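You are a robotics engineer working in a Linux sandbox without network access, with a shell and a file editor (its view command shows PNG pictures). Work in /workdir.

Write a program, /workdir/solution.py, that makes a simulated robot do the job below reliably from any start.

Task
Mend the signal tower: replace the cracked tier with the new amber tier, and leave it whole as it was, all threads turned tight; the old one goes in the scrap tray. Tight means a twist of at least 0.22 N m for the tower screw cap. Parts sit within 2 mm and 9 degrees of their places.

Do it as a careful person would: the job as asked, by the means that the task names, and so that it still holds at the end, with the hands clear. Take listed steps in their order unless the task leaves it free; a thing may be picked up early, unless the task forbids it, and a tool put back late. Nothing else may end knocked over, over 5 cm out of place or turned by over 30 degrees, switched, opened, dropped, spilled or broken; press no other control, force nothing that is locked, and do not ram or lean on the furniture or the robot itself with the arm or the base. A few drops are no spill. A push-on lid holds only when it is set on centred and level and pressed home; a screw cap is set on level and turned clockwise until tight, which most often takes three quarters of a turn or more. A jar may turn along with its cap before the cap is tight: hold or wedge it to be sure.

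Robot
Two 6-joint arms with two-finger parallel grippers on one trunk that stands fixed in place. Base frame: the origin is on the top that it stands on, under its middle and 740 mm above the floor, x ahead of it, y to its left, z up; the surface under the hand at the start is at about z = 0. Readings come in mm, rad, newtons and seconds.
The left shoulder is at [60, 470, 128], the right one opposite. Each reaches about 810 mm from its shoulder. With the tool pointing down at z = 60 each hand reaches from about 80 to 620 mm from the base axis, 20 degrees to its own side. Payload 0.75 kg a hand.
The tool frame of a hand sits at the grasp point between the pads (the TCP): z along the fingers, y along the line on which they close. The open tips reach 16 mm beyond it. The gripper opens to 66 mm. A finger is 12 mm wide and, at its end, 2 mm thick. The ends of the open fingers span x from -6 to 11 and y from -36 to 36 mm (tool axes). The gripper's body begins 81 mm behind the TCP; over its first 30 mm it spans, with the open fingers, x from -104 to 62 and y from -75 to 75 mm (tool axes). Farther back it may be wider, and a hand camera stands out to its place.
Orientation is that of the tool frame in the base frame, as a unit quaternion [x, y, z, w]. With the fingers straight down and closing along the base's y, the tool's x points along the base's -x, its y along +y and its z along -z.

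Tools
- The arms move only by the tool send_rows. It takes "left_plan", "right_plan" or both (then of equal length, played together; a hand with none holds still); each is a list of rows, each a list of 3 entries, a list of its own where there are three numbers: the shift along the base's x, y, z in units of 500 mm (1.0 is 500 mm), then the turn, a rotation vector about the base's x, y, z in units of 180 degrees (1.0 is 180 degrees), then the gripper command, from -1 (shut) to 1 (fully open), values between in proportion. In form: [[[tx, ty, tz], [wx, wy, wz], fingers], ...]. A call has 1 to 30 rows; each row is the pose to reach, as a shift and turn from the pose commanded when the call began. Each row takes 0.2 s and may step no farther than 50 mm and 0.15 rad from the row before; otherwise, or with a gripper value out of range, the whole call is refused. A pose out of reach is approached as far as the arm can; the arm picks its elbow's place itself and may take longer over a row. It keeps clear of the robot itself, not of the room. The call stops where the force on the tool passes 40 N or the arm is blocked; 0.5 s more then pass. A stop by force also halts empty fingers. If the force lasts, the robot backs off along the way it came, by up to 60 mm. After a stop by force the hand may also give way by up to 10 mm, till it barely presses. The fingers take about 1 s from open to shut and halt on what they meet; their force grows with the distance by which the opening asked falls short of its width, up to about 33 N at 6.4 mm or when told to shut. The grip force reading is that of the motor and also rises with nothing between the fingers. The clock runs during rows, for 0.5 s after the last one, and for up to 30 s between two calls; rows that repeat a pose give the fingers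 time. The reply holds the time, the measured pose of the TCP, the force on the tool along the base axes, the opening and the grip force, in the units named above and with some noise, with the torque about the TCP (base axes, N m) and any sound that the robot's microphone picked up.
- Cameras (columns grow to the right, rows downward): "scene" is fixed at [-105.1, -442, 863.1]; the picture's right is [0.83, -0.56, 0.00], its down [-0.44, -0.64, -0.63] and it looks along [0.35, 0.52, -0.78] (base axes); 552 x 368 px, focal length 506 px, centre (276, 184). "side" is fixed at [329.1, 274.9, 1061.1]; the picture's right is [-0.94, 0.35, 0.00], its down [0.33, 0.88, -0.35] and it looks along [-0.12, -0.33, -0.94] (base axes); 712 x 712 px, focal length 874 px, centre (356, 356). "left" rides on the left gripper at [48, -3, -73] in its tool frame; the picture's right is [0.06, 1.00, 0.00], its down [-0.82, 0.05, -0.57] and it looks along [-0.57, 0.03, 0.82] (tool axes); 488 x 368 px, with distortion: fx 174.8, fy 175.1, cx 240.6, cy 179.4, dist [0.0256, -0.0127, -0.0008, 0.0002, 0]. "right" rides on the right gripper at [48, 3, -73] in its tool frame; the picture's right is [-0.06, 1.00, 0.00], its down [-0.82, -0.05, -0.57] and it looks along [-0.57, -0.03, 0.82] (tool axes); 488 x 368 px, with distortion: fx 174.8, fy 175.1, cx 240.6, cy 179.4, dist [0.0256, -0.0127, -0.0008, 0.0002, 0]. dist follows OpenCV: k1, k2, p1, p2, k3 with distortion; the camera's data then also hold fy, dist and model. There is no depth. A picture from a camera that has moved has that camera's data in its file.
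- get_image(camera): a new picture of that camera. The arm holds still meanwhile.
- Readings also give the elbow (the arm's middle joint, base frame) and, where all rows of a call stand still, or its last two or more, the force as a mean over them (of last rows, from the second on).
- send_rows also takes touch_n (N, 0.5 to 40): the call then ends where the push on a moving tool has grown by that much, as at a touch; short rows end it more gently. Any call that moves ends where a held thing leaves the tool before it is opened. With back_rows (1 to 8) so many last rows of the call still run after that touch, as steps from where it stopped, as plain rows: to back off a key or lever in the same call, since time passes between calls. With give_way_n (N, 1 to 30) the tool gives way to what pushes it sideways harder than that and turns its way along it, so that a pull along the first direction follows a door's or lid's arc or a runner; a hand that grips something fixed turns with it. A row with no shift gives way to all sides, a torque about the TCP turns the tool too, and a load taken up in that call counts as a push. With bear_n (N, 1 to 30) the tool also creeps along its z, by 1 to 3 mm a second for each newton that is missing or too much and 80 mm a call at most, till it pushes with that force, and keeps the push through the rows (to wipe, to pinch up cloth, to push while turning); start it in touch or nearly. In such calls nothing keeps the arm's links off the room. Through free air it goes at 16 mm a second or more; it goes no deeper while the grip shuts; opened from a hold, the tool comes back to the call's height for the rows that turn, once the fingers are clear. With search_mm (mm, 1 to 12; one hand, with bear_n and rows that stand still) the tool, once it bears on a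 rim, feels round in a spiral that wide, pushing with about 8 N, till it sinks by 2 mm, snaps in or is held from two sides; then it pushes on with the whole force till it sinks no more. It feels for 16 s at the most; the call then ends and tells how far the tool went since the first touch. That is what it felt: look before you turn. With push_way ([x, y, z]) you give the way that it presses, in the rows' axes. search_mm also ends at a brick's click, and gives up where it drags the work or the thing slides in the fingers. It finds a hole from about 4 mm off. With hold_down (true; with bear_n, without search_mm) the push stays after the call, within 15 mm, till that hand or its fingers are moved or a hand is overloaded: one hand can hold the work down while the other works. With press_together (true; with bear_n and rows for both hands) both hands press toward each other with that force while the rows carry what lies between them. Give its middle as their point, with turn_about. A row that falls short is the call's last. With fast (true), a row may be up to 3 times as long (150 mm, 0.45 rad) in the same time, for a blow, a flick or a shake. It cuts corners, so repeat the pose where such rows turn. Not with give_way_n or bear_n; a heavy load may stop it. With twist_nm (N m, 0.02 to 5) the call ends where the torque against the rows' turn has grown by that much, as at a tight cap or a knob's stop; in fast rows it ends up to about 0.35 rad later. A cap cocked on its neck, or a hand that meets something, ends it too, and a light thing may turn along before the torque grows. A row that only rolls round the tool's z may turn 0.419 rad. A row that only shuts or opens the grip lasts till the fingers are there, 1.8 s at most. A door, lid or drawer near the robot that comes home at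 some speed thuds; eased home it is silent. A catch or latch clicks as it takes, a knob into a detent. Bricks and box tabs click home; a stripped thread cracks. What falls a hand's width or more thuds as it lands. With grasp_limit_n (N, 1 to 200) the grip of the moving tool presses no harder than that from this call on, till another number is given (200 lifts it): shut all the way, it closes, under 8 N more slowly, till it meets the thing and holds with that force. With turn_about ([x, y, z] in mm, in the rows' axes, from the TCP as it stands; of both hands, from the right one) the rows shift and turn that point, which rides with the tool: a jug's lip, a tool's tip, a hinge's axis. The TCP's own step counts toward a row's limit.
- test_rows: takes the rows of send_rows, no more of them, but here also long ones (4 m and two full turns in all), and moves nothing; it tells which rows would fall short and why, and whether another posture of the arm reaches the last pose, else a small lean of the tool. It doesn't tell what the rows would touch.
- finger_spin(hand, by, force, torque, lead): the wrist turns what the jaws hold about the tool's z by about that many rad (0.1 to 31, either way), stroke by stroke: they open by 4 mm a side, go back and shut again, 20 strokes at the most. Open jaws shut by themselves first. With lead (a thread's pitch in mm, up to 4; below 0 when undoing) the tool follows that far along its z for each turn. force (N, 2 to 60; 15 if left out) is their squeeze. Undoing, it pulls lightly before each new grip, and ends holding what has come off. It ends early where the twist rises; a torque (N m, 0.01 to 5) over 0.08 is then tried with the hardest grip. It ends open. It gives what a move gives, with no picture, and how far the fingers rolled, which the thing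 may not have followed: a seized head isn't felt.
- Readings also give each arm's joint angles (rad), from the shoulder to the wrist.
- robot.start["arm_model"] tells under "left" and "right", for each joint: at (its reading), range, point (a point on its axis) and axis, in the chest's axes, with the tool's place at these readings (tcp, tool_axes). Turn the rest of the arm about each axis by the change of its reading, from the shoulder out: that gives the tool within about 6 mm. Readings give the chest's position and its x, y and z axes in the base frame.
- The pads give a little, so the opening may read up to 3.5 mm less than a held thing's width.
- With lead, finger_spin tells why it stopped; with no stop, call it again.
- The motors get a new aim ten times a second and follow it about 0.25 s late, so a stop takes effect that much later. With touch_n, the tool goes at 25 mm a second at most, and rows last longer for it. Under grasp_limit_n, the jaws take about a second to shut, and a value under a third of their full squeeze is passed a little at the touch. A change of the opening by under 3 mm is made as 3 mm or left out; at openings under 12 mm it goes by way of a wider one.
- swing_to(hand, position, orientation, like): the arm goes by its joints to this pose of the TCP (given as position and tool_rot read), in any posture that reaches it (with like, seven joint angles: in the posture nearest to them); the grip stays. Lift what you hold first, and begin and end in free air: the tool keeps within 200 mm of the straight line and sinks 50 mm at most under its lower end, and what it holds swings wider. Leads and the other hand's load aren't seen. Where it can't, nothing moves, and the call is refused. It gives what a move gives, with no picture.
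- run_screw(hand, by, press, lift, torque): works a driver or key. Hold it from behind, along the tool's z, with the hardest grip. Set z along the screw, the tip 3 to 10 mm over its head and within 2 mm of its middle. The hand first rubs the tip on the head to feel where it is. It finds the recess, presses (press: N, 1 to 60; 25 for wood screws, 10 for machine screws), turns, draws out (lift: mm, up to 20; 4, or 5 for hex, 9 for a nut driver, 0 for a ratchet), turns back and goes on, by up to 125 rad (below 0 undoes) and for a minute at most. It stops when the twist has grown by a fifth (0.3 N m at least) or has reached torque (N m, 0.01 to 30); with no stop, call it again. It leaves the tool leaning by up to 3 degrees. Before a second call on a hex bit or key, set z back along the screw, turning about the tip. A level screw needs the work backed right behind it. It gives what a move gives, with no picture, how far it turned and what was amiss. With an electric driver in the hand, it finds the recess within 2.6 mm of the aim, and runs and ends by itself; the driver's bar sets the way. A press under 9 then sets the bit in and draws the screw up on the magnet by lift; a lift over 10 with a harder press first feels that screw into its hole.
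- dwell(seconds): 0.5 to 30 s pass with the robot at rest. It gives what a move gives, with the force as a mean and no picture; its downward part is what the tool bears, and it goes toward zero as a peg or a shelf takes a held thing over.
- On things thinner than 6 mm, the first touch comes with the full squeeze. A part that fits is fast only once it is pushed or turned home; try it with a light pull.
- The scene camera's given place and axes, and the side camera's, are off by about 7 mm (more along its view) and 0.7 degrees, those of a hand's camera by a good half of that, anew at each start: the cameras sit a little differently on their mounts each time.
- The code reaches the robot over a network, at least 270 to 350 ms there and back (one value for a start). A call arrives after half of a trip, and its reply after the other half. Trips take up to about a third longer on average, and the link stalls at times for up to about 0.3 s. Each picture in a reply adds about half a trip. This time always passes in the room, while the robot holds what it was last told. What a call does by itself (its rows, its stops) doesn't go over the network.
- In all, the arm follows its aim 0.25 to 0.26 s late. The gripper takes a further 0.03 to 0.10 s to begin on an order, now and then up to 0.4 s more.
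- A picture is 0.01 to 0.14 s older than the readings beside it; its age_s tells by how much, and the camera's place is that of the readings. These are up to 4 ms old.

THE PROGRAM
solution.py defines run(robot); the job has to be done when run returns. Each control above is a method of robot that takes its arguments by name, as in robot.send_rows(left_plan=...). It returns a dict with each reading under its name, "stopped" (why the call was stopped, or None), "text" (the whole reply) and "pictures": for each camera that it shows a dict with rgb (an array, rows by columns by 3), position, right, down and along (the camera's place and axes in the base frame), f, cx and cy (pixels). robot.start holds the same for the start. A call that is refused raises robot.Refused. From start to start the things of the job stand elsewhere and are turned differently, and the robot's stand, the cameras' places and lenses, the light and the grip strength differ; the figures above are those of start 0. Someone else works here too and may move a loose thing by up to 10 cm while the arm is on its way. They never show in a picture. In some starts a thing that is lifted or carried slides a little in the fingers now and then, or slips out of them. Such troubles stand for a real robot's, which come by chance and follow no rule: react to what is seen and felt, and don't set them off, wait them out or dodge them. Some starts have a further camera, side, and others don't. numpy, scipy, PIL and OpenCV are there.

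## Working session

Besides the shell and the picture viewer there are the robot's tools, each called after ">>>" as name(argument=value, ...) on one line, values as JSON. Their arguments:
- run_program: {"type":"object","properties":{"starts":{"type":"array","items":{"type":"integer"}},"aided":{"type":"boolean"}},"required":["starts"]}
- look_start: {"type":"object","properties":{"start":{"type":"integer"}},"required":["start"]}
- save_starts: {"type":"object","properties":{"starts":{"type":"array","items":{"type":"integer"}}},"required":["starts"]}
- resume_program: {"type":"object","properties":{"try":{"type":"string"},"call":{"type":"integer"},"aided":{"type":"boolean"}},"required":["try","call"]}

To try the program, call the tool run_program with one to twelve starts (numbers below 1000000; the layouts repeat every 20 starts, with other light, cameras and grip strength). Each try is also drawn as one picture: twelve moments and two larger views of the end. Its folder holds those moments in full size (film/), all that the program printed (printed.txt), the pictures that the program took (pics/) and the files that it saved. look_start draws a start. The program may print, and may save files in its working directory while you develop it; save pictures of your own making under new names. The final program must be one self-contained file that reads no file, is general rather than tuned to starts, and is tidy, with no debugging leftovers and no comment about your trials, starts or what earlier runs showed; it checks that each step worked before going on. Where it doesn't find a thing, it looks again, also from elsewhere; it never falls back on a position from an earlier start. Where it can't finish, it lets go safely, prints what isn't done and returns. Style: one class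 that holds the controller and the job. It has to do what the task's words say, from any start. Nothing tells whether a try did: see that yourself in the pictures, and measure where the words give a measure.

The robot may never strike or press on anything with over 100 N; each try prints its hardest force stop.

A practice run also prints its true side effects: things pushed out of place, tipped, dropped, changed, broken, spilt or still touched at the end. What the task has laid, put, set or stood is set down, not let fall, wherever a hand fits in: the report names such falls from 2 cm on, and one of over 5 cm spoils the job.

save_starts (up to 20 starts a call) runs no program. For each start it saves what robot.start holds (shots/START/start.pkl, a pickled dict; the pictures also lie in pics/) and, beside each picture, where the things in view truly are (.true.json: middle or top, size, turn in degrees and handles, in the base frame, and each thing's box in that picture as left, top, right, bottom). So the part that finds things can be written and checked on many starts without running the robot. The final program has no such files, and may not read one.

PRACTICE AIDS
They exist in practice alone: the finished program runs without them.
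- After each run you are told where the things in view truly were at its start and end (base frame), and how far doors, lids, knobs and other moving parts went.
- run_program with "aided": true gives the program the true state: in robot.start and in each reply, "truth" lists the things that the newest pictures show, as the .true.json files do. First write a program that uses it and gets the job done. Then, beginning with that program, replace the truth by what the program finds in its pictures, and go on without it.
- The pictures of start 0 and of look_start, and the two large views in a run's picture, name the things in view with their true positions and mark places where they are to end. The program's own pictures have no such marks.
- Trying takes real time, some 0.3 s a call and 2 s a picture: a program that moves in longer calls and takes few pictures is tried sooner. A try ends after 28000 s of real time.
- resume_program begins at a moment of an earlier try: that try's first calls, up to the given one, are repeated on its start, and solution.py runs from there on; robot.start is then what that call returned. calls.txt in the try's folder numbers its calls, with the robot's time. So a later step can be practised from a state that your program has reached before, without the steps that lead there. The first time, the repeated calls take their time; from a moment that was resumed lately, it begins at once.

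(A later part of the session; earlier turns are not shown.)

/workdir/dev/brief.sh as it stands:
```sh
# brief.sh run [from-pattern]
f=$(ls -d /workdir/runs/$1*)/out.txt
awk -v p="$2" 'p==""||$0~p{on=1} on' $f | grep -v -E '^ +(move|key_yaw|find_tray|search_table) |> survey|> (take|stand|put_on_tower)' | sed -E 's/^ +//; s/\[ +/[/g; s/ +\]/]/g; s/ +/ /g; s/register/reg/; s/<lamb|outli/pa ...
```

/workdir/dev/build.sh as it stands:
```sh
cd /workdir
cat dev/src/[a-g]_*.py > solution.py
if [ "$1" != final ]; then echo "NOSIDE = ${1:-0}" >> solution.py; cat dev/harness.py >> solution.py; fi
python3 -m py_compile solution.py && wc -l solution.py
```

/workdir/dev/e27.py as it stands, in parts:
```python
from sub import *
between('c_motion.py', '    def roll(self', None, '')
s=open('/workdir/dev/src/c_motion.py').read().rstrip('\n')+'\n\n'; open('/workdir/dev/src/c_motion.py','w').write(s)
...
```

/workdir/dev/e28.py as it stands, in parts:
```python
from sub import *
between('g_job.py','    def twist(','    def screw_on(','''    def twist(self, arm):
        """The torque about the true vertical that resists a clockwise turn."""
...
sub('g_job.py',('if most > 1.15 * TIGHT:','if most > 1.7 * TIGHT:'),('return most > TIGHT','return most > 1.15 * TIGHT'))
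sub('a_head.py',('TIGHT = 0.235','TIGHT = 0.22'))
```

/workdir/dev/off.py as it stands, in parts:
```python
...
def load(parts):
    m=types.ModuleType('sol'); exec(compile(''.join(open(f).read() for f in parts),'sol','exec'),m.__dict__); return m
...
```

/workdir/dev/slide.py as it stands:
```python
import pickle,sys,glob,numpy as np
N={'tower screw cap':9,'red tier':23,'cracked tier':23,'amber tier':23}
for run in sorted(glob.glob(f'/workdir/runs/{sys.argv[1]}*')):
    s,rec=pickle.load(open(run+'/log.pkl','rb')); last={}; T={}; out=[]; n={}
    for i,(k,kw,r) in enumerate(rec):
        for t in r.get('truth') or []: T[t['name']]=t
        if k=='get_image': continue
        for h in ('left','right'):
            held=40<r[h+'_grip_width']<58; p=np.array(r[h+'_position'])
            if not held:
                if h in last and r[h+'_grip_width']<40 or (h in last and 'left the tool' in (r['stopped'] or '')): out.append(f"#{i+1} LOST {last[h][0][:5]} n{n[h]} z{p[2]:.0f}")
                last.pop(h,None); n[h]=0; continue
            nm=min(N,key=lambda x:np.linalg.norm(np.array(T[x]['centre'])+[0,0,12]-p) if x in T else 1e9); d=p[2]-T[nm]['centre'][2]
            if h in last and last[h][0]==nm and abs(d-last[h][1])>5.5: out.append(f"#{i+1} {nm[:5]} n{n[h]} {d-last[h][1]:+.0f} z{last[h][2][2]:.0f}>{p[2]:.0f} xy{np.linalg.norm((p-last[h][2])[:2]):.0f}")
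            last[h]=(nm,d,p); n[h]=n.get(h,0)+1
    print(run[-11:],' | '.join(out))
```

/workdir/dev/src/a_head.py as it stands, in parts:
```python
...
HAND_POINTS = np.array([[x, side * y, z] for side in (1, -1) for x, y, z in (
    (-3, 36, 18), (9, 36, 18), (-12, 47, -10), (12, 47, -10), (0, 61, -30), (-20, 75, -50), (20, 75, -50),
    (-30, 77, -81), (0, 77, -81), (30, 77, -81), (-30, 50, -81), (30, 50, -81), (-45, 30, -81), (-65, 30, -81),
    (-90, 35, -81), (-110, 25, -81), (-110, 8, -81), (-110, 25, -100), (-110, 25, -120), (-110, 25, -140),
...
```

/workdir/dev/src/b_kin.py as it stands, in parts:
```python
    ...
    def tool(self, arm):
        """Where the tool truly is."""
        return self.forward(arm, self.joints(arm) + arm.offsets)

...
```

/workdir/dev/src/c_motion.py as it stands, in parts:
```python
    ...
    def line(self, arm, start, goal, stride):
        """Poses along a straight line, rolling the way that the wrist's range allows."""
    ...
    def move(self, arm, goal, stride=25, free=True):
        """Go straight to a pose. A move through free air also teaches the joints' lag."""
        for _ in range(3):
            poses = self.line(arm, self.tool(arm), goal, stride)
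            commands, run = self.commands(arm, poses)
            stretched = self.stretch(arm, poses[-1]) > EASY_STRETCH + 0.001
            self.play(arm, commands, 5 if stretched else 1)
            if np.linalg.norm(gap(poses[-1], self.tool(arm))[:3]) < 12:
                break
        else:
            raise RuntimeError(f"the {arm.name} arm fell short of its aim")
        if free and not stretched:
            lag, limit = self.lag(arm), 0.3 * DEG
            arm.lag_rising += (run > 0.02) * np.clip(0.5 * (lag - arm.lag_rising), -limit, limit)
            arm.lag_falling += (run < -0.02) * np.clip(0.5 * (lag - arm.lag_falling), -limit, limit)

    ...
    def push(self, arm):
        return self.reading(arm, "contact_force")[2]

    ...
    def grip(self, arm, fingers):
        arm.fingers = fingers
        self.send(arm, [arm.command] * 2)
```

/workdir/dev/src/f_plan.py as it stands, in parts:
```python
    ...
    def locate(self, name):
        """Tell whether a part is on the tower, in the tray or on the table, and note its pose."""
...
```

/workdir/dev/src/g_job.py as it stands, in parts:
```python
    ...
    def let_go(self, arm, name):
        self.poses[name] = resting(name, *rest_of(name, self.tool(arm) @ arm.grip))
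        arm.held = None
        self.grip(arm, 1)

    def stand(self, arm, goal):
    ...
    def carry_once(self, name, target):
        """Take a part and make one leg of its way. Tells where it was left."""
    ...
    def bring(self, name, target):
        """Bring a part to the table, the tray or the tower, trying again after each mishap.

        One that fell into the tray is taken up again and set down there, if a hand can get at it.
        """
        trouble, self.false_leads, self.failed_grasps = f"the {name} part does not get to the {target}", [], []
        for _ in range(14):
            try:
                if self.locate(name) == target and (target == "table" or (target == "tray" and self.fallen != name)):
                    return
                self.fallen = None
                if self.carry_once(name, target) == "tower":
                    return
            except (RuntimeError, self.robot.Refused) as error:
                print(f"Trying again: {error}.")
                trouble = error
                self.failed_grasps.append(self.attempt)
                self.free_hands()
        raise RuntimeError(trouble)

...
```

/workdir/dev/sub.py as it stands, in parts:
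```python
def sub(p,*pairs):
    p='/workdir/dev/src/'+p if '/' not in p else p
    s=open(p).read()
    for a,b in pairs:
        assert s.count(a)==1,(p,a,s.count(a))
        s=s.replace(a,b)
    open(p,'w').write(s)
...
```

```bash
cd /workdir; cat > /tmp/e6.py <<'EOF'
from sub import *
sub('a_head.py',("""    (-3, 36, 18), (9, 36, 18), (-12, 47, -10), (12, 47, -10), (0, 61, -30), (-20, 75, -50), (20, 75, -50),
""","""    (-3, 36, 18), (9, 36, 18), (-6, 40, 9), (10, 40, 9), (-9, 43, 0), (11, 43, 0), (-12, 47, -10), (12, 47, -10),
    (-14, 52, -20), (14, 52, -20), (-16, 58, -30), (16, 58, -30), (-18, 66, -40), (18, 66, -40),
    (-20, 75, -50), (20, 75, -50), (-14, 33, -20), (-18, 33, -40), (-22, 33, -60),
"""))
sub('c_motion.py',("""        for _ in range(3):
            poses = self.line(arm, self.tool(arm), goal, stride)""","""        for tries_left in (2, 1, 0):
            poses = self.line(arm, self.tool(arm), goal, stride)"""),
("""                break
        else:
            raise RuntimeError(f"the {arm.name} arm fell short of its aim")
""","""                break
            if not tries_left or self.push(arm) > 15:
                raise RuntimeError(f"the {arm.name} arm fell short of its aim")
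"""))
sub('g_job.py',("""        for _ in range(14):
            try:
                if self.locate(name) == target and (target == "table" or (target == "tray" and self.fallen != name)):
                    return
                self.fallen = None
                if self.carry_once(name, target) == "tower":
""","""        for tries in range(14):
            try:
                arrived = self.locate(name) == target != "tower"
                if arrived and (target == "table" or self.fallen != name):
                    return
                if arrived and tries > 5:
                    print(f"The {name} part lies in the tray as it fell.")
                    return
                if self.carry_once(name, target) == "tower":
"""),("""        arm.held = None
        self.grip(arm, 1)
""","""        arm.held = self.fallen = None
        self.grip(arm, 1)
"""))
EOF
PYTHONPATH=dev python3 /tmp/e6.py; cat dev/c4.py; cd dev; time python3 c4.py 1 > /tmp/c4_new.txt; tail -30 /tmp/c4_new.txt | cut -c1-200
```

```text
from off import *
import time
ims=[]; noside=len(sys.argv)>1
for st in range(100,120):
    t0=time.time()
    o,T=collected(st); m=S.TowerMender(types.SimpleNamespace(start=o['start']))
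    c=np.array(T['red tier']['centre'])*[1,1,0]
    pics=[p for p in o['pics'] if not(noside and p[0]=='side')]; n=len(pics)-4
    def look(p): m.state=p[1]; return m.look(p[0],p[2])
    V=[look(p) for p in pics[:n]]; V.sort(key=lambda v:v.camera in S.HANDS)
    m.tower=m.find_tower(V); e0=np.degrees(S.wrap(S.bearing(m.tower[:3,0])-np.pi))
    ok=[m.sight_tower(v,70) for v in V if v.camera in S.HANDS]
    ok+=[m.sight_tower(look(p),25) for p in pics[n:]]
    V=[look(p) for p in pics[:n]]; ok+=[m.sight_tower(v,30) for v in V]
    m.bare=np.any([m.bare_table(v) for v in V],0); m.views=V; m.tray=m.find_tray(V); off=m.tower[:3,3]-c
    txt=f"{st} y{e0:.0f} {'' if all(ok) else ok} tray {(m.tray[:3,3]-T['scrap tray']['centre']-off)[:2].round()} {np.degrees(S.bearing(m.tray[:3,0])):.0f} rod {[int(m.shows_on_rod(k)) for k in ('cap','red','cracked')]} {m.locate('amber')} "
    m.poses['amber']=S.upright(m.poses['amber'][:3,3],np.radians(T['amber tier']['yaw']-90))
    def show(name,target):
        global txt
        try: p=m.plan(name,target)
        except RuntimeError as e: txt+=f' | {name} FAIL'; return
        t=m.poses[name]@p.grasp; g=p.goal@p.grasp
        txt+=f" | {name[:3]} {p.arm.name[0]} h{np.degrees(m.heading(p.arm,t)):.0f}>{np.degrees(m.heading(p.arm,g)):.0f} l{np.degrees(np.arccos(-t[2,2])):.0f}"+(f" {p.goal[:2,3].astype(int).tolist()}" if p.target=='table' else '')
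        if name in m.stack: m.stack.remove(name)
        else: m.bare|=m.distances(m.poses[name][:3,3])<45
        m.poses[name]=p.goal
        if p.target=='table': m.bare&=m.distances(p.goal[:3,3])>38
        if p.target!=target: show(name,target)
        elif target=='tower': m.stack.append(name)
    for name,target in (('cap','table'),('red','table'),('cracked','tray'),('amber','tower'),('red','tower'),('cap','tower')):
        if name in m.stack: m.poses[name]=m.seat_pose(name)
        if name=='amber':
            r=m.map_room(name); im=np.dstack([(r.low>0)*200,(r.free>0)*200,(r.tall[0]>0)*(r.low>0)*200+(r.tall<=0).sum(0)*9]).astype(np.uint8)[::-1,::-1]; ims.append(im)
        show(name,target)
    print(txt,'%.0fs'%(time.time()-t0))
sheet(ims,5)
100 y0  tray [-2. -6.] 96 rod [1, 1, 1] table  | cap r h51>-51 l0 [380, -80] | red r h51>-55 l0 [160, -200] | cra l h-2>59 l12 | amb l h-150>-36 l12 | red r h-55>51 l0 | cap r h9>-54 l0 8s
101 y0  tray [-0. -6.] 96 rod [1, 1, 1] table  | cap r h54>-42 l0 [360, -200] | red r h54>-49 l0 [240, -260] | cra l h-2>94 l24 | amb r h60>144 l0 | red r h-49>54 l0 | cap r h18>-51 l0 8s
102 y0  tray [-3. -6.] 96 rod [1, 1, 1] table  | cap r h30>-56 l0 [280, -140] | red r h30>-47 l0 [460, -220] | cra l h4>69 l12 | amb r h56>-60 l0 | red r h-47>30 lnan | cap r h19>-45 l0 9s
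103 y0  tray [-6. -7.] 96 rod [1, 1, 1] table  | cap r h55>-59 lnan [340, -200] | red r h55>65 lnan [160, -200] | cra l h-25>77 l12 | amb r h5>55 l0 | red r h65>55 l0 | cap r h31>-50 l0 9s
104 y0  tray [ 4. -6.] 96 rod [1, 1, 1] table  | cap r h51>-59 lnan [280, -260] | red r h51>-59 lnan [200, 20] | cra l h10>98 l36 | amb r h-74>81 l0 | red r h-59>51 lnan | cap r h31>-54 l0 8s
105 y0  tray [ 6. -8.] 96 rod [1, 1, 1] table  | cap l h59>-36 lnan [180, 160] | red l h49>-3 l12 [240, -100] | cra l h-46>37 lnan | amb l h-50>44 l0 | red l h-3>49 l12 | cap l h-51>-46 l0 9s
106 y0  tray [ 3. -6.] 96 rod [1, 1, 1] table  | cap r h57>-12 l0 [400, -160] | red r h57>-51 l0 [140, 60] | cra l h-31>86 l24 | amb r h3>12 lnan | red r h-51>57 l0 | cap r h-12>-48 l0 10s
107 y0  tray [-1. -3.] 96 rod [1, 1, 1] table  | cap l h53>-26 l0 [160, -60] | red l h53>-46 l0 [340, 0] | cra l h-52>40 l0 | amb l h-124>93 l12 | red l h-46>53 l0 | cap l h-56>-52 l0 9s
108 y0  tray [-2. -7.] 96 rod [1, 1, 1] table  | cap r h29>-58 l0 [340, -20] | red r h29>37 l0 [180, -180] | cra l h-58>61 l0 | amb r h-83>104 l0 | red r h37>29 lnan | cap r h17>-46 l0 9s
109 y0  tray [ 6. -5.] 96 rod [1, 1, 1] table  | cap l h1>3 l12 [160, 20] | red l h1>-47 l12 [180, -100] | cra l h1>36 l12 | amb r h149>-34 l12 | red l h-47>1 l12 | cap l h-53>1 l12 9s
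110 y0  tray [ -4. -10.] 96 rod [1, 1, 1] table  | cap r h53>-46 l0 [280, -80] | red r h53>-59 l0 [340, -200] | cra l h-25>79 l12 | amb r h-55>-52 lnan | red r h-59>53 l0 | cap r h-1>-52 l0 10s
111 y0  tray [ -0. -11.] 96 rod [1, 1, 1] table  | cap r h59>22 l0 [340, -100] | red r h59>-52 l0 [100, -200] | cra l h4>69 l12 | amb r h-77>74 l0 | red r h-52>59 l0 | cap r h-38>-46 l0 9s
112 y0  tray [ 2. -9.] 96 rod [1, 1, 1] table  | cap r h57>-5 l0 [120, -120] | red r h57>-51 l0 [140, 60] | cra l h-30>86 l24 | amb r h-24>57 l0 | red r h-51>57 l0 | cap r h-5>-48 l0 9s
113 y0  tray [ 3. -9.] 96 rod [1, 1, 1] table  | cap r h54>-49 lnan [240, -260] | red r h54>-55 lnan [460, -280] | cra l h-2>94 l24 | amb r h-53>108 l12 | red r h-55>54 l0 | cap r h-49>-51 l0 9s
114 y6  tray [ 7. -5.] 96 rod [1, 1, 1] table  | cap l h58>-29 lnan [160, 80] | red l h58>-42 lnan [200, 200] | cra l h-47>36 lnan | amb l h19>28 l0 | red l h-57>43 l0 | cap l h-44>-47 l0 8s
115 y0  tray [ 5. -7.] 96 rod [1, 1, 1] table  | cap l h54>4 l12 [140, 100] | red r h44>-7 l12 [120, -140] | cra l h-45>44 l12 | amb r h133>-7 l12 | red r h-7>44 l12 | cap r h44>-39 l12 10s
116 y0  tray [ 4. -8.] 90 rod [1, 1, 1] table  | cap r h50>-46 lnan [200, -220] | red r h50>67 lnan [100, -160] | cra l h-3>51 l12 | amb r h57>20 l0 | red r h67>50 lnan | cap r h29>-55 l0 9s
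117 y0  tray [-5. -8.] 96 rod [1, 1, 1] table  | cap l h46>45 l0 [320, 20] | red l h46>-60 l0 [60, 180] | cra l h-59>57 l0 | amb r h69>-3 l12 | red l h-60>46 l0 | cap l h45>-59 l0 9s
118 y0  tray [-1. -5.] 96 rod [1, 1, 1] table  | cap r h52>-46 lnan [200, -220] | red r h52>-55 lnan [380, -20] | cra l h-2>58 l12 | amb r h-83>82 lnan | red r h-55>52 l0 | cap r h14>-53 l0 9s
119 y0  tray [ 7. -3.] 96 rod [1, 1, 1] table  | cap r h33>-3 l0 [300, -200] | red r h33>-59 l0 [320, -40] | cra l h6>101 l24 | amb r h-83>93 l0 | red r h-59>33 lnan | cap r h-3>-42 lnan 9s/workdir/dev/c4.py:23: RuntimeWarning: invalid value encountered in arccos
  txt+=f" | {name[:3]} {p.arm.name[0]} h{np.degrees(m.heading(p.arm,t)):.0f}>{np.degrees(m.heading(p.arm,g)):.0f} l{np.degrees(np.arccos(-t[2,2])):.0f}"+(f" {p.goal[:2,3].astype(int).tolist()}" if p.target=='table' else '')

real	3m0.412s
user	2m47.204s
sys	0m14.992s
```

```bash
cd /workdir; bash dev/build.sh 0; cp -r dev/src dev/src_031
```

```text
1693 solution.py
```

>>> run_program(starts=[60,62,64,65,66,67,70,72,74,77,89,95], aided=true)

```text
start 60: the program ran to its end; ended at 704 s after 360 calls; force stops 0; side effects: none; picture: runs/031_start60/film.png
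truly, at the start (base frame, mm): green tier middle [220.0, -50.0, 65.0], turned -90.0 degrees; amber tier middle [101.0, -24.0, 23.0], turned 144.0 degrees; red tier middle [220.0, -50.0, 145.0], turned -90.0 degrees; tower screw cap middle [220.0, -50.0, 177.0], turned -90.0 degrees; cracked tier middle [220.0, -50.0, 105.0], turned -90.0 degrees; scrap top [270.0, 190.0, 4.0], turned -87.0 degrees; scrap tray middle [270.0, 190.0, 20.0], turned -87.0 degrees; purple tier middle [330.0, -275.0, 23.0], turned -20.0 degrees; signal tower leaflet middle [551.0, 72.0, 133.0], turned -74.0 degrees; blue tier middle [260.0, -350.0, 23.0], turned -120.0 degrees
truly, at the end (base frame, mm): green tier middle [220.0, -50.0, 65.0], turned -90.0 degrees; amber tier middle [220.0, -50.0, 105.0], turned -90.0 degrees; red tier middle [220.0, -50.0, 145.0], turned -90.0 degrees; tower screw cap middle [220.0, -50.0, 177.0], turned -144.0 degrees; cracked tier middle [277.0, 195.0, 27.0], turned -25.0 degrees; scrap top [270.0, 190.0, 4.0], turned -87.0 degrees; blue tier middle [260.0, -350.0, 23.0], turned -120.0 degrees; purple tier middle [330.0, -275.0, 23.0], turned -20.0 degrees; scrap tray middle [270.0, 190.0, 20.0], turned -87.0 degrees
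The tower is mended, its cap is tight and the cracked tier is in the scrap tray.
calls 360 t 701.1 cpu 38

start 62: the program ran to its end; ended at 687 s after 357 calls; force stops 0; side effects: none; picture: runs/031_start62/film.png
truly, at the start (base frame, mm): green tier middle [170.0, -50.0, 65.0], turned -90.0 degrees; amber tier middle [173.0, -144.0, 23.0], turned 23.0 degrees; red tier middle [170.0, -50.0, 145.0], turned -90.0 degrees; tower screw cap middle [170.0, -50.0, 177.0], turned -90.0 degrees; cracked tier middle [170.0, -50.0, 105.0], turned -90.0 degrees; scrap top [220.0, 190.0, 4.0], turned -87.0 degrees; purple tier middle [280.0, -275.0, 23.0], turned -20.0 degrees; blue tier middle [210.0, -350.0, 23.0], turned -120.0 degrees; signal tower leaflet middle [494.0, 107.0, 133.0], turned -106.0 degrees; scrap tray middle [220.0, 190.0, 20.0], turned -87.0 degrees
truly, at the end (base frame, mm): green tier middle [170.0, -50.0, 65.0], turned -90.0 degrees; amber tier middle [170.0, -50.0, 105.0], turned -90.0 degrees; red tier middle [170.0, -50.0, 145.0], turned -90.0 degrees; tower screw cap middle [170.0, -50.0, 177.0], turned -147.0 degrees; cracked tier middle [229.0, 187.0, 27.0], turned -24.0 degrees; scrap top [220.0, 190.0, 4.0], turned -87.0 degrees; blue tier middle [210.0, -350.0, 23.0], turned -120.0 degrees; purple tier middle [280.0, -275.0, 23.0], turned -20.0 degrees; scrap tray middle [220.0, 190.0, 20.0], turned -87.0 degrees; signal tower leaflet middle [494.0, 107.0, 133.0], turned -106.0 degrees
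Trying again: the amber part is not where it was.
The tower is mended, its cap is tight and the cracked tier is in the scrap tray.
calls 357 t 683.9 cpu 42

start 64: the program ran to its end; ended at 801 s after 398 calls; force stops 0; side effects: none; picture: runs/031_start64/film.png
truly, at the start (base frame, mm): green tier middle [320.0, -100.0, 65.0], turned -90.0 degrees; amber tier middle [127.0, -135.0, 23.0], turned 139.0 degrees; red tier middle [320.0, -100.0, 145.0], turned -90.0 degrees; tower screw cap middle [320.0, -100.0, 177.0], turned -90.0 degrees; cracked tier middle [320.0, -100.0, 105.0], turned -90.0 degrees; scrap top [370.0, 140.0, 4.0], turned -87.0 degrees; purple tier middle [430.0, -325.0, 23.0], turned -20.0 degrees; blue tier middle [360.0, -400.0, 23.0], turned -120.0 degrees; scrap tray middle [370.0, 140.0, 20.0], turned -87.0 degrees
truly, at the end (base frame, mm): green tier middle [320.0, -100.0, 65.0], turned -90.0 degrees; amber tier middle [320.0, -100.0, 105.0], turned -90.0 degrees; red tier middle [320.0, -100.0, 145.0], turned -90.0 degrees; tower screw cap middle [320.0, -100.0, 177.0], turned -163.0 degrees; cracked tier middle [376.0, 139.0, 27.0], turned -119.0 degrees; scrap top [370.0, 140.0, 4.0], turned -87.0 degrees; blue tier middle [360.0, -400.0, 23.0], turned -120.0 degrees; purple tier middle [430.0, -325.0, 23.0], turned -20.0 degrees; scrap tray middle [370.0, 140.0, 20.0], turned -87.0 degrees
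The tower is mended, its cap is tight and the cracked tier is in the scrap tray.
calls 398 t 797.5 cpu 42

start 65: the program ran to its end; ended at 725 s after 377 calls; force stops 0; side effects: none; picture: runs/031_start65/film.png
truly, at the start (base frame, mm): green tier middle [320.0, 50.0, 65.0], turned -90.0 degrees; amber tier middle [169.0, 21.0, 23.0], turned 158.0 degrees; red tier middle [320.0, 50.0, 145.0], turned -90.0 degrees; tower screw cap middle [320.0, 50.0, 177.0], turned -90.0 degrees; cracked tier middle [320.0, 50.0, 105.0], turned -90.0 degrees; scrap top [370.0, 290.0, 4.0], turned -87.0 degrees; scrap tray middle [370.0, 290.0, 20.0], turned -87.0 degrees; blue tier middle [360.0, -250.0, 23.0], turned -120.0 degrees; signal tower leaflet middle [610.0, 254.0, 133.0], turned -97.0 degrees; purple tier middle [430.0, -175.0, 23.0], turned -20.0 degrees
truly, at the end (base frame, mm): green tier middle [320.0, 50.0, 65.0], turned -90.0 degrees; amber tier middle [320.0, 50.0, 105.0], turned -90.0 degrees; red tier middle [320.0, 50.0, 145.0], turned -90.0 degrees; tower screw cap middle [320.0, 50.0, 177.0], turned -69.0 degrees; cracked tier middle [378.0, 285.0, 27.0], turned 21.0 degrees; scrap top [370.0, 290.0, 4.0], turned -87.0 degrees; blue tier middle [360.0, -250.0, 23.0], turned -120.0 degrees; scrap tray middle [370.0, 290.0, 20.0], turned -87.0 degrees; purple tier middle [430.0, -175.0, 23.0], turned -20.0 degrees
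The tower is mended, its cap is tight and the cracked tier is in the scrap tray.
calls 377 t 722.3 cpu 37

start 66: the program ran to its end; ended at 707 s after 370 calls; force stops 0; side effects: none; picture: runs/031_start66/film.png
truly, at the start (base frame, mm): green tier middle [270.0, -50.0, 65.0], turned -90.0 degrees; amber tier middle [142.0, -156.0, 23.0], turned -87.0 degrees; red tier middle [270.0, -50.0, 145.0], turned -90.0 degrees; tower screw cap middle [270.0, -50.0, 177.0], turned -90.0 degrees; cracked tier middle [270.0, -50.0, 105.0], turned -90.0 degrees; scrap top [320.0, 190.0, 4.0], turned -87.0 degrees; purple tier middle [380.0, -275.0, 23.0], turned -20.0 degrees; blue tier middle [310.0, -350.0, 23.0], turned -120.0 degrees; scrap tray middle [320.0, 190.0, 20.0], turned -87.0 degrees
truly, at the end (base frame, mm): green tier middle [270.0, -50.0, 65.0], turned -90.0 degrees; amber tier middle [270.0, -50.0, 105.0], turned -90.0 degrees; red tier middle [270.0, -50.0, 145.0], turned -89.0 degrees; tower screw cap middle [270.0, -50.0, 177.0], turned -66.0 degrees; cracked tier middle [328.0, 182.0, 27.0], turned 0.0 degrees; scrap top [320.0, 190.0, 4.0], turned -87.0 degrees; blue tier middle [310.0, -350.0, 23.0], turned -120.0 degrees; purple tier middle [380.0, -275.0, 23.0], turned -20.0 degrees; scrap tray middle [320.0, 190.0, 20.0], turned -87.0 degrees; signal tower leaflet middle [552.0, 148.0, 133.0], turned -81.0 degrees
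The tower is mended, its cap is tight and the cracked tier is in the scrap tray.
calls 370 t 704.7 cpu 42

start 67: the program ran to its end; ended at 680 s after 346 calls; force stops 0; side effects: none; picture: runs/031_start67/film.png
truly, at the start (base frame, mm): green tier middle [220.0, 100.0, 65.0], turned -90.0 degrees; amber tier middle [110.0, 74.0, 23.0], turned 57.0 degrees; red tier middle [220.0, 100.0, 145.0], turned -90.0 degrees; tower screw cap middle [220.0, 100.0, 177.0], turned -90.0 degrees; cracked tier middle [220.0, 100.0, 105.0], turned -90.0 degrees; scrap top [270.0, 340.0, 4.0], turned -87.0 degrees; signal tower leaflet middle [478.0, 300.0, 133.0], turned -84.0 degrees; scrap tray middle [270.0, 340.0, 20.0], turned -87.0 degrees; blue tier middle [260.0, -200.0, 23.0], turned -120.0 degrees
truly, at the end (base frame, mm): green tier middle [220.0, 100.0, 65.0], turned -89.0 degrees; amber tier middle [220.0, 100.0, 105.0], turned -90.0 degrees; red tier middle [220.0, 100.0, 145.0], turned -90.0 degrees; tower screw cap middle [220.0, 100.0, 177.0], turned -56.0 degrees; cracked tier middle [278.0, 336.0, 27.0], turned 30.0 degrees; scrap top [270.0, 340.0, 4.0], turned -87.0 degrees; scrap tray middle [270.0, 340.0, 20.0], turned -87.0 degrees; blue tier middle [260.0, -200.0, 23.0], turned -120.0 degrees; signal tower leaflet middle [478.0, 300.0, 133.0], turned -84.0 degrees; purple tier middle [330.0, -125.0, 23.0], turned -20.0 degrees
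The tower is mended, its cap is tight and the cracked tier is in the scrap tray.
calls 346 t 677.8 cpu 37

start 70: the program ran to its end; ended at 706 s after 362 calls; force stops 0; side effects: none; picture: runs/031_start70/film.png
truly, at the start (base frame, mm): green tier middle [120.0, -50.0, 65.0], turned -90.0 degrees; amber tier middle [12.0, -179.0, 23.0], turned -76.0 degrees; red tier middle [120.0, -50.0, 145.0], turned -90.0 degrees; tower screw cap middle [120.0, -50.0, 177.0], turned -90.0 degrees; cracked tier middle [120.0, -50.0, 105.0], turned -90.0 degrees; scrap top [170.0, 190.0, 4.0], turned -87.0 degrees; purple tier middle [230.0, -275.0, 23.0], turned -20.0 degrees; blue tier middle [160.0, -350.0, 23.0], turned -120.0 degrees; signal tower leaflet middle [456.0, 149.0, 133.0], turned -73.0 degrees; scrap tray middle [170.0, 190.0, 20.0], turned -87.0 degrees
truly, at the end (base frame, mm): green tier middle [120.0, -50.0, 65.0], turned -92.0 degrees; amber tier middle [120.0, -50.0, 105.0], turned -90.0 degrees; red tier middle [120.0, -50.0, 145.0], turned -90.0 degrees; tower screw cap middle [120.0, -50.0, 177.0], turned -120.0 degrees; cracked tier middle [169.0, 181.0, 27.0], turned -24.0 degrees; scrap top [170.0, 190.0, 4.0], turned -87.0 degrees; purple tier middle [230.0, -275.0, 23.0], turned -20.0 degrees; blue tier middle [160.0, -350.0, 23.0], turned -120.0 degrees; scrap tray middle [170.0, 190.0, 20.0], turned -87.0 degrees; signal tower leaflet middle [456.0, 149.0, 133.0], turned -73.0 degrees
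Trying again: the cracked part slipped out of the fingers.
Trying again: the amber part is not where it was.
The tower is mended, its cap is tight and the cracked tier is in the scrap tray.
calls 362 t 703.9 cpu 46

start 72: the program ran to its end; ended at 741 s after 388 calls; force stops 0; side effects: none; picture: runs/031_start72/film.png
truly, at the start (base frame, mm): green tier middle [270.0, -50.0, 65.0], turned -90.0 degrees; amber tier middle [251.0, -149.0, 23.0], turned -175.0 degrees; red tier middle [270.0, -50.0, 145.0], turned -90.0 degrees; tower screw cap middle [270.0, -50.0, 177.0], turned -90.0 degrees; cracked tier middle [270.0, -50.0, 105.0], turned -90.0 degrees; scrap top [320.0, 190.0, 4.0], turned -87.0 degrees; scrap tray middle [320.0, 190.0, 20.0], turned -87.0 degrees; purple tier middle [380.0, -275.0, 23.0], turned -20.0 degrees; blue tier middle [310.0, -350.0, 23.0], turned -120.0 degrees; signal tower leaflet middle [622.0, 58.0, 133.0], turned -101.0 degrees
truly, at the end (base frame, mm): green tier middle [270.0, -50.0, 65.0], turned -90.0 degrees; amber tier middle [270.0, -50.0, 105.0], turned -89.0 degrees; red tier middle [270.0, -49.0, 145.0], turned -89.0 degrees; tower screw cap middle [270.0, -50.0, 177.0], turned -101.0 degrees; cracked tier middle [327.0, 180.0, 27.0], turned 7.0 degrees; scrap top [320.0, 190.0, 4.0], turned -87.0 degrees; blue tier middle [310.0, -350.0, 23.0], turned -120.0 degrees; purple tier middle [380.0, -275.0, 23.0], turned -20.0 degrees; scrap tray middle [320.0, 190.0, 20.0], turned -87.0 degrees
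The tower is mended, its cap is tight and the cracked tier is in the scrap tray.
calls 388 t 738.3 cpu 39

start 74: the program ran to its end; ended at 736 s after 385 calls; force stops 0; side effects: none; picture: runs/031_start74/film.png
truly, at the start (base frame, mm): green tier middle [320.0, 50.0, 65.0], turned -90.0 degrees; amber tier middle [126.0, -66.0, 23.0], turned -124.0 degrees; red tier middle [320.0, 50.0, 145.0], turned -90.0 degrees; tower screw cap middle [320.0, 50.0, 177.0], turned -90.0 degrees; cracked tier middle [320.0, 50.0, 105.0], turned -90.0 degrees; scrap top [370.0, 290.0, 4.0], turned -87.0 degrees; scrap tray middle [370.0, 290.0, 20.0], turned -87.0 degrees; blue tier middle [360.0, -250.0, 23.0], turned -120.0 degrees; signal tower leaflet middle [590.0, 265.0, 133.0], turned -85.0 degrees; purple tier middle [430.0, -175.0, 23.0], turned -20.0 degrees
truly, at the end (base frame, mm): green tier middle [320.0, 50.0, 65.0], turned -90.0 degrees; amber tier middle [320.0, 50.0, 105.0], turned -90.0 degrees; red tier middle [320.0, 50.0, 145.0], turned -90.0 degrees; tower screw cap middle [320.0, 50.0, 177.0], turned -69.0 degrees; cracked tier middle [378.0, 286.0, 27.0], turned 21.0 degrees; scrap top [370.0, 290.0, 4.0], turned -87.0 degrees; blue tier middle [360.0, -250.0, 23.0], turned -120.0 degrees; scrap tray middle [370.0, 290.0, 20.0], turned -87.0 degrees; purple tier middle [430.0, -175.0, 23.0], turned -20.0 degrees; signal tower leaflet middle [590.0, 265.0, 133.0], turned -85.0 degrees
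The tower is mended, its cap is tight and the cracked tier is in the scrap tray.
calls 385 t 733.4 cpu 37

start 77: the program ran to its end; ended at 664 s after 336 calls; force stops 0; side effects: none; picture: runs/031_start77/film.png
truly, at the start (base frame, mm): green tier middle [170.0, 50.0, 65.0], turned -90.0 degrees; amber tier middle [151.0, -153.0, 23.0], turned -38.0 degrees; red tier middle [170.0, 50.0, 145.0], turned -90.0 degrees; tower screw cap middle [170.0, 50.0, 177.0], turned -90.0 degrees; cracked tier middle [170.0, 50.0, 105.0], turned -90.0 degrees; scrap top [220.0, 290.0, 4.0], turned -87.0 degrees; signal tower leaflet middle [502.0, 223.0, 133.0], turned -92.0 degrees; scrap tray middle [220.0, 290.0, 20.0], turned -87.0 degrees; blue tier middle [210.0, -250.0, 23.0], turned -120.0 degrees; purple tier middle [280.0, -175.0, 23.0], turned -20.0 degrees
truly, at the end (base frame, mm): green tier middle [170.0, 50.0, 65.0], turned -90.0 degrees; amber tier middle [170.0, 50.0, 105.0], turned -89.0 degrees; red tier middle [170.0, 50.0, 145.0], turned -90.0 degrees; tower screw cap middle [170.0, 50.0, 177.0], turned -84.0 degrees; cracked tier middle [218.0, 281.0, 27.0], turned 50.0 degrees; scrap top [220.0, 290.0, 4.0], turned -87.0 degrees; blue tier middle [210.0, -250.0, 23.0], turned -120.0 degrees; scrap tray middle [220.0, 290.0, 20.0], turned -87.0 degrees; purple tier middle [280.0, -175.0, 23.0], turned -20.0 degrees; signal tower leaflet middle [502.0, 223.0, 133.0], turned -92.0 degrees
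The tower is mended, its cap is tight and the cracked tier is in the scrap tray.
calls 336 t 661.7 cpu 37

start 89: the program ran to its end; ended at 918 s after 493 calls; force stops 0; side effects: none; picture: runs/031_start89/film.png
truly, at the start (base frame, mm): green tier middle [320.0, 0.0, 65.0], turned -90.0 degrees; amber tier middle [360.0, -128.0, 23.0], turned 73.0 degrees; red tier middle [320.0, 0.0, 145.0], turned -90.0 degrees; tower screw cap middle [320.0, 0.0, 177.0], turned -90.0 degrees; cracked tier middle [320.0, 0.0, 105.0], turned -90.0 degrees; scrap top [370.0, 240.0, 4.0], turned -87.0 degrees; scrap tray middle [370.0, 240.0, 20.0], turned -87.0 degrees; purple tier middle [430.0, -225.0, 23.0], turned -20.0 degrees; blue tier middle [360.0, -300.0, 23.0], turned -120.0 degrees
truly, at the end (base frame, mm): green tier middle [320.0, 0.0, 65.0], turned -90.0 degrees; amber tier middle [320.0, 0.0, 105.0], turned -86.0 degrees; red tier middle [320.0, 0.0, 145.0], turned -90.0 degrees; tower screw cap middle [320.0, 0.0, 177.0], turned -111.0 degrees; cracked tier middle [383.0, 235.0, 27.0], turned -39.0 degrees; scrap top [370.0, 240.0, 4.0], turned -87.0 degrees; blue tier middle [360.0, -300.0, 23.0], turned -120.0 degrees; scrap tray middle [370.0, 240.0, 20.0], turned -87.0 degrees; purple tier middle [430.0, -225.0, 23.0], turned -20.0 degrees
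Trying again: the left arm fell short of its aim.
The tower is mended, its cap is tight and the cracked tier is in the scrap tray.
calls 493 t 915.1 cpu 45

start 95: the program ran to its end; ended at 807 s after 448 calls; force stops 0; side effects: none; picture: runs/031_start95/film.png
truly, at the start (base frame, mm): green tier middle [270.0, 0.0, 65.0], turned -90.0 degrees; amber tier middle [289.0, -116.0, 23.0], turned 32.0 degrees; red tier middle [270.0, 0.0, 145.0], turned -90.0 degrees; tower screw cap middle [270.0, 0.0, 177.0], turned -90.0 degrees; cracked tier middle [270.0, 0.0, 105.0], turned -90.0 degrees; scrap top [320.0, 240.0, 4.0], turned -87.0 degrees; scrap tray middle [320.0, 240.0, 20.0], turned -87.0 degrees; signal tower leaflet middle [534.0, 196.0, 133.0], turned -79.0 degrees; blue tier middle [310.0, -300.0, 23.0], turned -120.0 degrees; purple tier middle [380.0, -225.0, 23.0], turned -20.0 degrees
truly, at the end (base frame, mm): green tier middle [270.0, 0.0, 65.0], turned -90.0 degrees; amber tier middle [270.0, 0.0, 105.0], turned -90.0 degrees; red tier middle [270.0, 0.0, 145.0], turned -90.0 degrees; tower screw cap middle [270.0, 0.0, 177.0], turned 150.0 degrees; cracked tier middle [329.0, 233.0, 27.0], turned 1.0 degrees; scrap top [320.0, 240.0, 4.0], turned -87.0 degrees; blue tier middle [310.0, -300.0, 23.0], turned -120.0 degrees; scrap tray middle [320.0, 240.0, 20.0], turned -87.0 degrees; purple tier middle [380.0, -225.0, 23.0], turned -20.0 degrees; signal tower leaflet middle [534.0, 196.0, 133.0], turned -79.0 degrees
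The tower is mended, its cap is tight and the cracked tier is in the scrap tray.
calls 448 t 804.7 cpu 42
```

```bash
cd /workdir; for r in runs/031_*; do s=${r#*start}; echo "$s twist: $(grep turn_cap $r/out.txt | tail -5 | sed -E 's/.*twist ([-0-9.]+).*/\1/' | tr '\n' ' ') | maxFz $(grep -E '^ +(move|feel|settle|grip)' $r/out.txt | sed -E 's/.*F\[([^]]*)\].*/\1/' | awk '{if($3>m)m=$3} END{print m}') | search $(grep -c search_mm $r/out.txt) | mounts $(grep -c lamb $r/out.txt) | minq $(grep -E 'register.*tower' $r/out.txt | grep -v -E 'scene|side' | sed -E 's/.* q([0-9.]+).*/\1/' | sort | head -1)"; done; python3 dev/slide.py 031 | grep '#'; n=$(grep -n 'fell short' runs/031_start89/out.txt | head -1 | cut -d: -f1); sed -n "$((n-14)),$((n+14))p" runs/031_start89/out.txt | sed -E 's/ +/ /g' | cut -c1-175
```

```text
60 twist: 0.01 0.30 0.38 0.38 0.53  | maxFz 17.5 | search 0 | mounts 5 | minq 0.66
62 twist: -0.03 0.33 0.38 0.40 0.53  | maxFz 14.5 | search 0 | mounts 6 | minq 0.71
64 twist: 0.00 0.31 0.35 0.38 0.44  | maxFz 17. | search 1 | mounts 3 | minq 0.64
65 twist: 0.26 0.36 0.35 0.42 0.53  | maxFz 16.1 | search 0 | mounts 3 | minq 0.62
66 twist: 0.06 0.07 0.29 0.35 0.42  | maxFz 17.3 | search 2 | mounts 15 | minq 0.64
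67 twist: 0.03 0.04 0.02 0.40 0.51  | maxFz 16.2 | search 0 | mounts 7 | minq 0.59
70 twist: 0.02 -0.02 0.32 0.36 0.42  | maxFz 18.6 | search 0 | mounts 3 | minq 0.43
72 twist: -0.02 0.32 0.41 0.42 0.48  | maxFz 17.5 | search 0 | mounts 4 | minq 0.66
74 twist: -0.03 0.33 0.38 0.41 0.45  | maxFz 15.2 | search 0 | mounts 5 | minq 0.63
77 twist: 0.06 -0.00 0.36 0.37 0.48  | maxFz 18.8 | search 0 | mounts 4 | minq 0.71
89 twist: -0.03 0.29 0.34 0.36 0.44  | maxFz 15.2 | search 2 | mounts 4 | minq 0.66
95 twist: 0.10 0.02 0.35 0.38 0.46  | maxFz 16. | search 0 | mounts 17 | minq 0.50
031_start64 #153 crack n4 -8 z244>237 xy249
031_start66 #168 crack n3 +18 z235>238 xy259 | #173 crack n6 +6 z258>105 xy5
031_start70 #147 LOST crack n1 z161
031_start89 #387 tower n1 +6 z23>237 xy3
 move #275 l [323.7 0. 235. ] h1 l12.5 s0.958 F[-8.5 14.4 -8.4] Tz-0.07 w52.9 miss[1.7 0.8 3. ][-0.3 0. 0.1]
 move #276 l [325.8 1.2 236.5] h1 l11.3 s0.966 F[-8.5 14.5 -8.1] Tz0.03 w52.9 miss[-0.3 -0.4 0.4][-0.1 -0.2 -0.3]
 register f50 left outli q0.82 d[ 0.1 -0.1 0. ] [ 0.1 0.1 -0. ]
 key_yaw -0.0
 check_held True grip [ 6.3 -0.5 33.3] -> [325.4 0.5 202.6] yaw-179.6 tilt0.3 TRUE [321.0, -1.0] z201.0 key-179 tilt0
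 register f51 left tower q0.83 d[-0.1 0.8 -0.7] [ 0. 0.1 -0.3]
 move #278 l [326.1 -0.8 212.5] h1 l10.9 s0.951 F[ 9.3 -15.5 6.4] Tz0.06 w52.9 miss[-1.2 1.8 8.4][-0.6 -0.3 -0.4]
 register f52 left outli q0.83 d[-0.1 -0. -0. ] [-0. -0.1 0. ]
 key_yaw 0.3
 check_held True grip [ 6.2 -0.5 33.3] -> [325.6 -1.3 178.6] yaw-179.1 tilt0.7 TRUE [323.0, -2.0] z176.0 key-179 tilt1
 register f53 left tower q0.86 d[-0.4 -0.2 -0.4] [-0. 0.1 -0.1]
 settle #286 l [325. 0.7 216.7] h0 l11.5 s0.949 F[-0.6 -1.1 -0.1] Tz-0.02 w52.9 miss[-0.1 0.3 -0.9][-0. -0.1 -0. ]
 feel #295 l [324.4 1.1 200.2] h0 l11.6 s0.934 F[ 6.8 -11.1 4.1] Tz-0.02 w52.9 miss[ 0.6 -0. -1.3][0. 0. 0.] left 1.3 drag 6.4
 > seat_tier left #295 t546
 EXC RuntimeError('the left arm fell short of its aim')
 EXC RuntimeError('the left arm fell short of its aim')
 > free_hands #296 t548
 > put_on_table left #296 t548
 move #297 l [324.5 1.2 210.1] h0 l13.9 s0.928 F[-8.1 11.7 -6.8] Tz0.02 w52.9 miss[-0.2 0.3 6.6][-0.5 -0.5 -0. ]
 register f54 left outli q0.84 d[ 1.5 0.1 -0.5] [-0. 3.8 0. ]
 key_yaw -0.0
 check_held True grip [ 7.8 -0.5 32.8] -> [324. 0.5 176.5] yaw179.9 tilt1.4 TRUE [321.0, -1.0] z173.0 key-180 tilt2
 move #299 l [325.7 0.9 215.7] h-0 l14.0 s0.934 F[-7.1 12.5 -6.6] Tz-0.03 w52.9 miss[-1.3 0.3 1. ][-0.1 0.2 0. ]
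 register f55 left outli q0.82 d[ 0. -0. 0.] [-0. 0. 0.]
 key_yaw 0.0
 check_held True grip [ 7.8 -0.5 32.8] -> [325.4 0.3 182. ] yaw179.9 tilt1.4 TRUE [322.0, -1.0] z179.0 key-180 tilt2
 move #301 l [325.2 1.1 237.3] h0 l13.4 s0.955 F[-9.6 13.1 -8.2] Tz-0.04 w52.9 miss[ 0.6 -0.2 0.7][-0.5 -0.2 -0.1]
 register f56 left outli q0.84 d[-0. 0. 0.] [ 0. -0. -0.]
 key_yaw 0.0
```

```bash
cd /workdir/dev; python3 - <<'EOF'
import pickle
s,rec=pickle.load(open('/workdir/runs/031_start89/log.pkl','rb'))
for i in list(range(275,298)):
    k,kw,r=rec[i]
    if k!='get_image': print(i+1,len(kw.get('left_plan',[])),r['left_position'],r['left_contact_force'],r['left_wrist_torque'], [ (t['centre'],t['tilt']) for t in r.get('truth') or [] if 'amber' in t['name']])
EOF
cd ..; bash dev/brief.sh 031_start89 'fell short' 150 | grep -E 'plan|seat_tier|feel|search_mm|inspect \[' | head -20; grep -h -A1 '> seat_tier' runs/031_*/out.txt runs/029_*/out.txt | grep move | sed -E 's/.*(s0\.[0-9]+) F\[([^]]*)\].*miss\[([^]]*)\].*/\1 F \2 miss \3/; s/ +/ /g' | awk '{print $1, $5, $9}' | tr '\n' ';'
```

```text
276 6 [322.3, 3.7, 235.2] [-8.5, 14.5, -8.1] [-0.16, -0.15, 0.03] [([320.0, 0.0, 105.0], 0)]
278 3 [323.4, 2.2, 211.1] [9.3, -15.5, 6.4] [0.18, 0.13, 0.06] [([320.0, 0.0, 105.0], 0)]
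280 2 [321.7, 3.1, 210.2] [8.5, -14.2, 6.5] [0.17, 0.15, 0.0] [([320.0, 0.0, 105.0], 0)]
281 2 [322.3, 3.8, 215.7] [-5.4, 9.7, -7.4] [-0.21, 0.0, -0.04] [([320.0, 0.0, 105.0], 0)]
282 2 [320.6, 4.0, 215.1] [1.0, -0.7, 0.9] [-0.13, -0.15, -0.01] [([320.0, 0.0, 105.0], 0)]
283 2 [320.9, 3.1, 215.2] [-2.2, 4.5, -2.7] [0.14, 0.01, 0.06] [([320.0, 0.0, 105.0], 0)]
284 2 [322.5, 4.1, 215.3] [-0.8, 1.6, -1.7] [0.08, 0.09, -0.01] [([320.0, 0.0, 105.0], 0)]
285 2 [321.3, 3.3, 215.2] [0.6, 0.7, -0.4] [0.13, 0.02, -0.02] [([320.0, 0.0, 105.0], 0)]
286 2 [322.0, 3.6, 215.3] [-0.6, -1.1, -0.1] [0.17, 0.04, -0.02] [([320.0, 0.0, 105.0], 0)]
287 3 [322.7, 3.8, 210.8] [7.7, -15.0, 3.9] [0.14, 0.17, -0.04] [([320.0, 0.0, 105.0], 0)]
288 3 [322.7, 3.7, 210.8] [8.4, -13.1, 7.9] [0.18, 0.18, -0.04] [([320.0, 0.0, 105.0], 0)]
289 3 [322.3, 3.7, 210.5] [6.1, -12.6, 9.0] [0.21, 0.16, -0.02] [([320.0, 0.0, 105.0], 0)]
290 3 [322.3, 3.7, 210.5] [7.2, -11.9, 9.1] [0.28, 0.13, 0.0] [([320.0, 0.0, 105.0], 0)]
291 3 [321.3, 3.9, 209.6] [5.2, -11.6, 8.7] [0.28, 0.15, 0.01] [([320.0, 0.0, 105.0], 0)]
292 3 [321.2, 4.1, 207.1] [5.7, -9.4, 4.8] [0.18, 0.19, 0.05] [([320.0, 0.0, 105.0], 0)]
293 3 [321.4, 4.0, 204.5] [5.5, -10.5, 4.6] [0.21, 0.15, 0.0] [([320.0, 0.0, 105.0], 0)]
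294 3 [321.4, 4.1, 201.0] [6.6, -11.7, 5.4] [0.19, 0.15, 0.03] [([320.0, 0.0, 105.0], 0)]
295 3 [321.3, 4.1, 198.7] [6.8, -11.1, 4.1] [0.17, 0.14, -0.02] [([320.0, 0.0, 105.0], 0)]
296 7 [321.2, 4.6, 195.9] [1.5, -3.5, 19.5] [0.4, 0.16, -0.01] [([320.0, 0.0, 105.0], 0)]
297 4 [321.4, 4.2, 208.5] [-8.1, 11.7, -6.8] [-0.16, -0.09, 0.02] [([320.0, 0.0, 105.0], 0)]
feel #315 l [479.8 60.6 35.8] h17 l15.6 s0.897 F[-4. 3.9 9.6] Tz-0.03 w52.9 miss[-0.4 0.5 -11.2][0.2 0.3 0.] left 11.2 drag 3.3
plan red left -> tower [324.2 0.2 122.] yaw-179.9 tilt0.0 from [484. 60. 34.] yaw120.0 tilt168.0
inspect [480.3 60.3 2.8] yaw-150.6 tilt0.0 TRUE [476.0, 59.0] z0.0 key-151 tilt0 tower [324.2 0.2]
feel #352 l [323.8 0.9 211.3] h-30 l12.1 s0.946 F[6.7 -11.9 8.] Tz0.01 w52.9 miss[0.4 -0.5 -11.6][0.3 0.2 -0.2] left 11.6 drag 5.6
# 354 send_rows {'bear_n': 8, 'search_mm': 5} t641.7 STOP stopped in row 3 (left hand): it sank and bears again, or is held from two sides; the comman
> seat_tier left #356 t643
feel #363 l [323.5 1.1 158.7] h-32 l13.1 s0.903 F[3.3 -2.5 13.3] Tz0.06 w52.9 miss[0.6 -0.5 -10.][-0.2 -0.1 0.4] left 10.0 drag 5.6
inspect [323.6 1. 123.2] yaw179.7 tilt0.0 TRUE [320.0, 0.0] z122.0 key-180 tilt0 tower [323.7 0.2]
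plan cap left -> tower [324.8 0.4 168.] yaw-164.8 tilt0.0 from [160. 0. 23.] yaw59.8 tilt168.0
inspect [160.7 -2.1 -1.5] yaw134.8 tilt0.0 TRUE [156.0, -3.0] z0.0 key159 tilt0 tower [324.8 0.4]
feel #404 l [324.5 -0. 202.5] h1 l14.1 s0.923 F[6.7 -10.4 8.] Tz-0.02 w52.1 miss[0.9 0.2 -9.1][0.6 0.4 0.2] left 9.1 drag 1.7
# 406 send_rows {'bear_n': 8, 'search_mm': 5} t726.4 STOP stopped in row 3 (left hand): it sank and bears again, or is held from two sides; the comman
inspect [324.5 0.2 167.5] yaw-179.7 tilt0.0 TRUE [320.0, 0.0] z168.0 key159 tilt0 tower [324.3 0.3]
s0.824 3.3 -0.5;s0.846 3.3 -1.1;s0.787 2.2 -0.3;s0.820 5.9 -0.1;s0.826 4.7 -0.1;s0.850 4.8 -1.7;s0.873 2.7 1.3;s0.855 1.4 3.6;s0.835 6.3 1.5;s0.867 -6.5 3.8;s0.730 2.7 -0.4;s0.776 4.1 -1.1;s0.693 3.4 1.5;s0.802 3.4 3.2;s0.813 3.9 -0.9;s0.872 6.2 -9.8;s0.883 1.7 1.;s0.905 3.1 0.4;s0.869 3.6 1.;s0.815 3.8 -1.5;s0.888 5.3 3.1;s0.908 -5.1 2.9;s0.873 3.1 -1.2;s0.888 3.5 -10.4;s0.742 4.9 0.6;s0.775 5.7 1.9;s0.860 3.1 -0.6;s0.864 4.3 2.5;s0.888 3.3 -11.4;s0.772 2.9 1.9;s0.801 3.7 -1.5;s0.790 4.7 -1.;s0.823 6.5 -1.9;s0.813 4.5 -0.7;s0.875 4.8 -11.8;s0.764 4.6 -0.6;s0.779 4.5 2.7;s0.880 3.4 -0.4;s0.903 3.7 -5.5;s0.808 6.4 1.2;s0.833 3.7 0.8;s0.868 3.6 0.8;s0.814 2.2 2.1;s0.813 3.3 1.1;s0.839 0.9 0.9;s0.721 3.4 -0.4;s0.754 1. 1.6;s0.835 2.4 -1.2;s0.846 3.8 4.9;
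```

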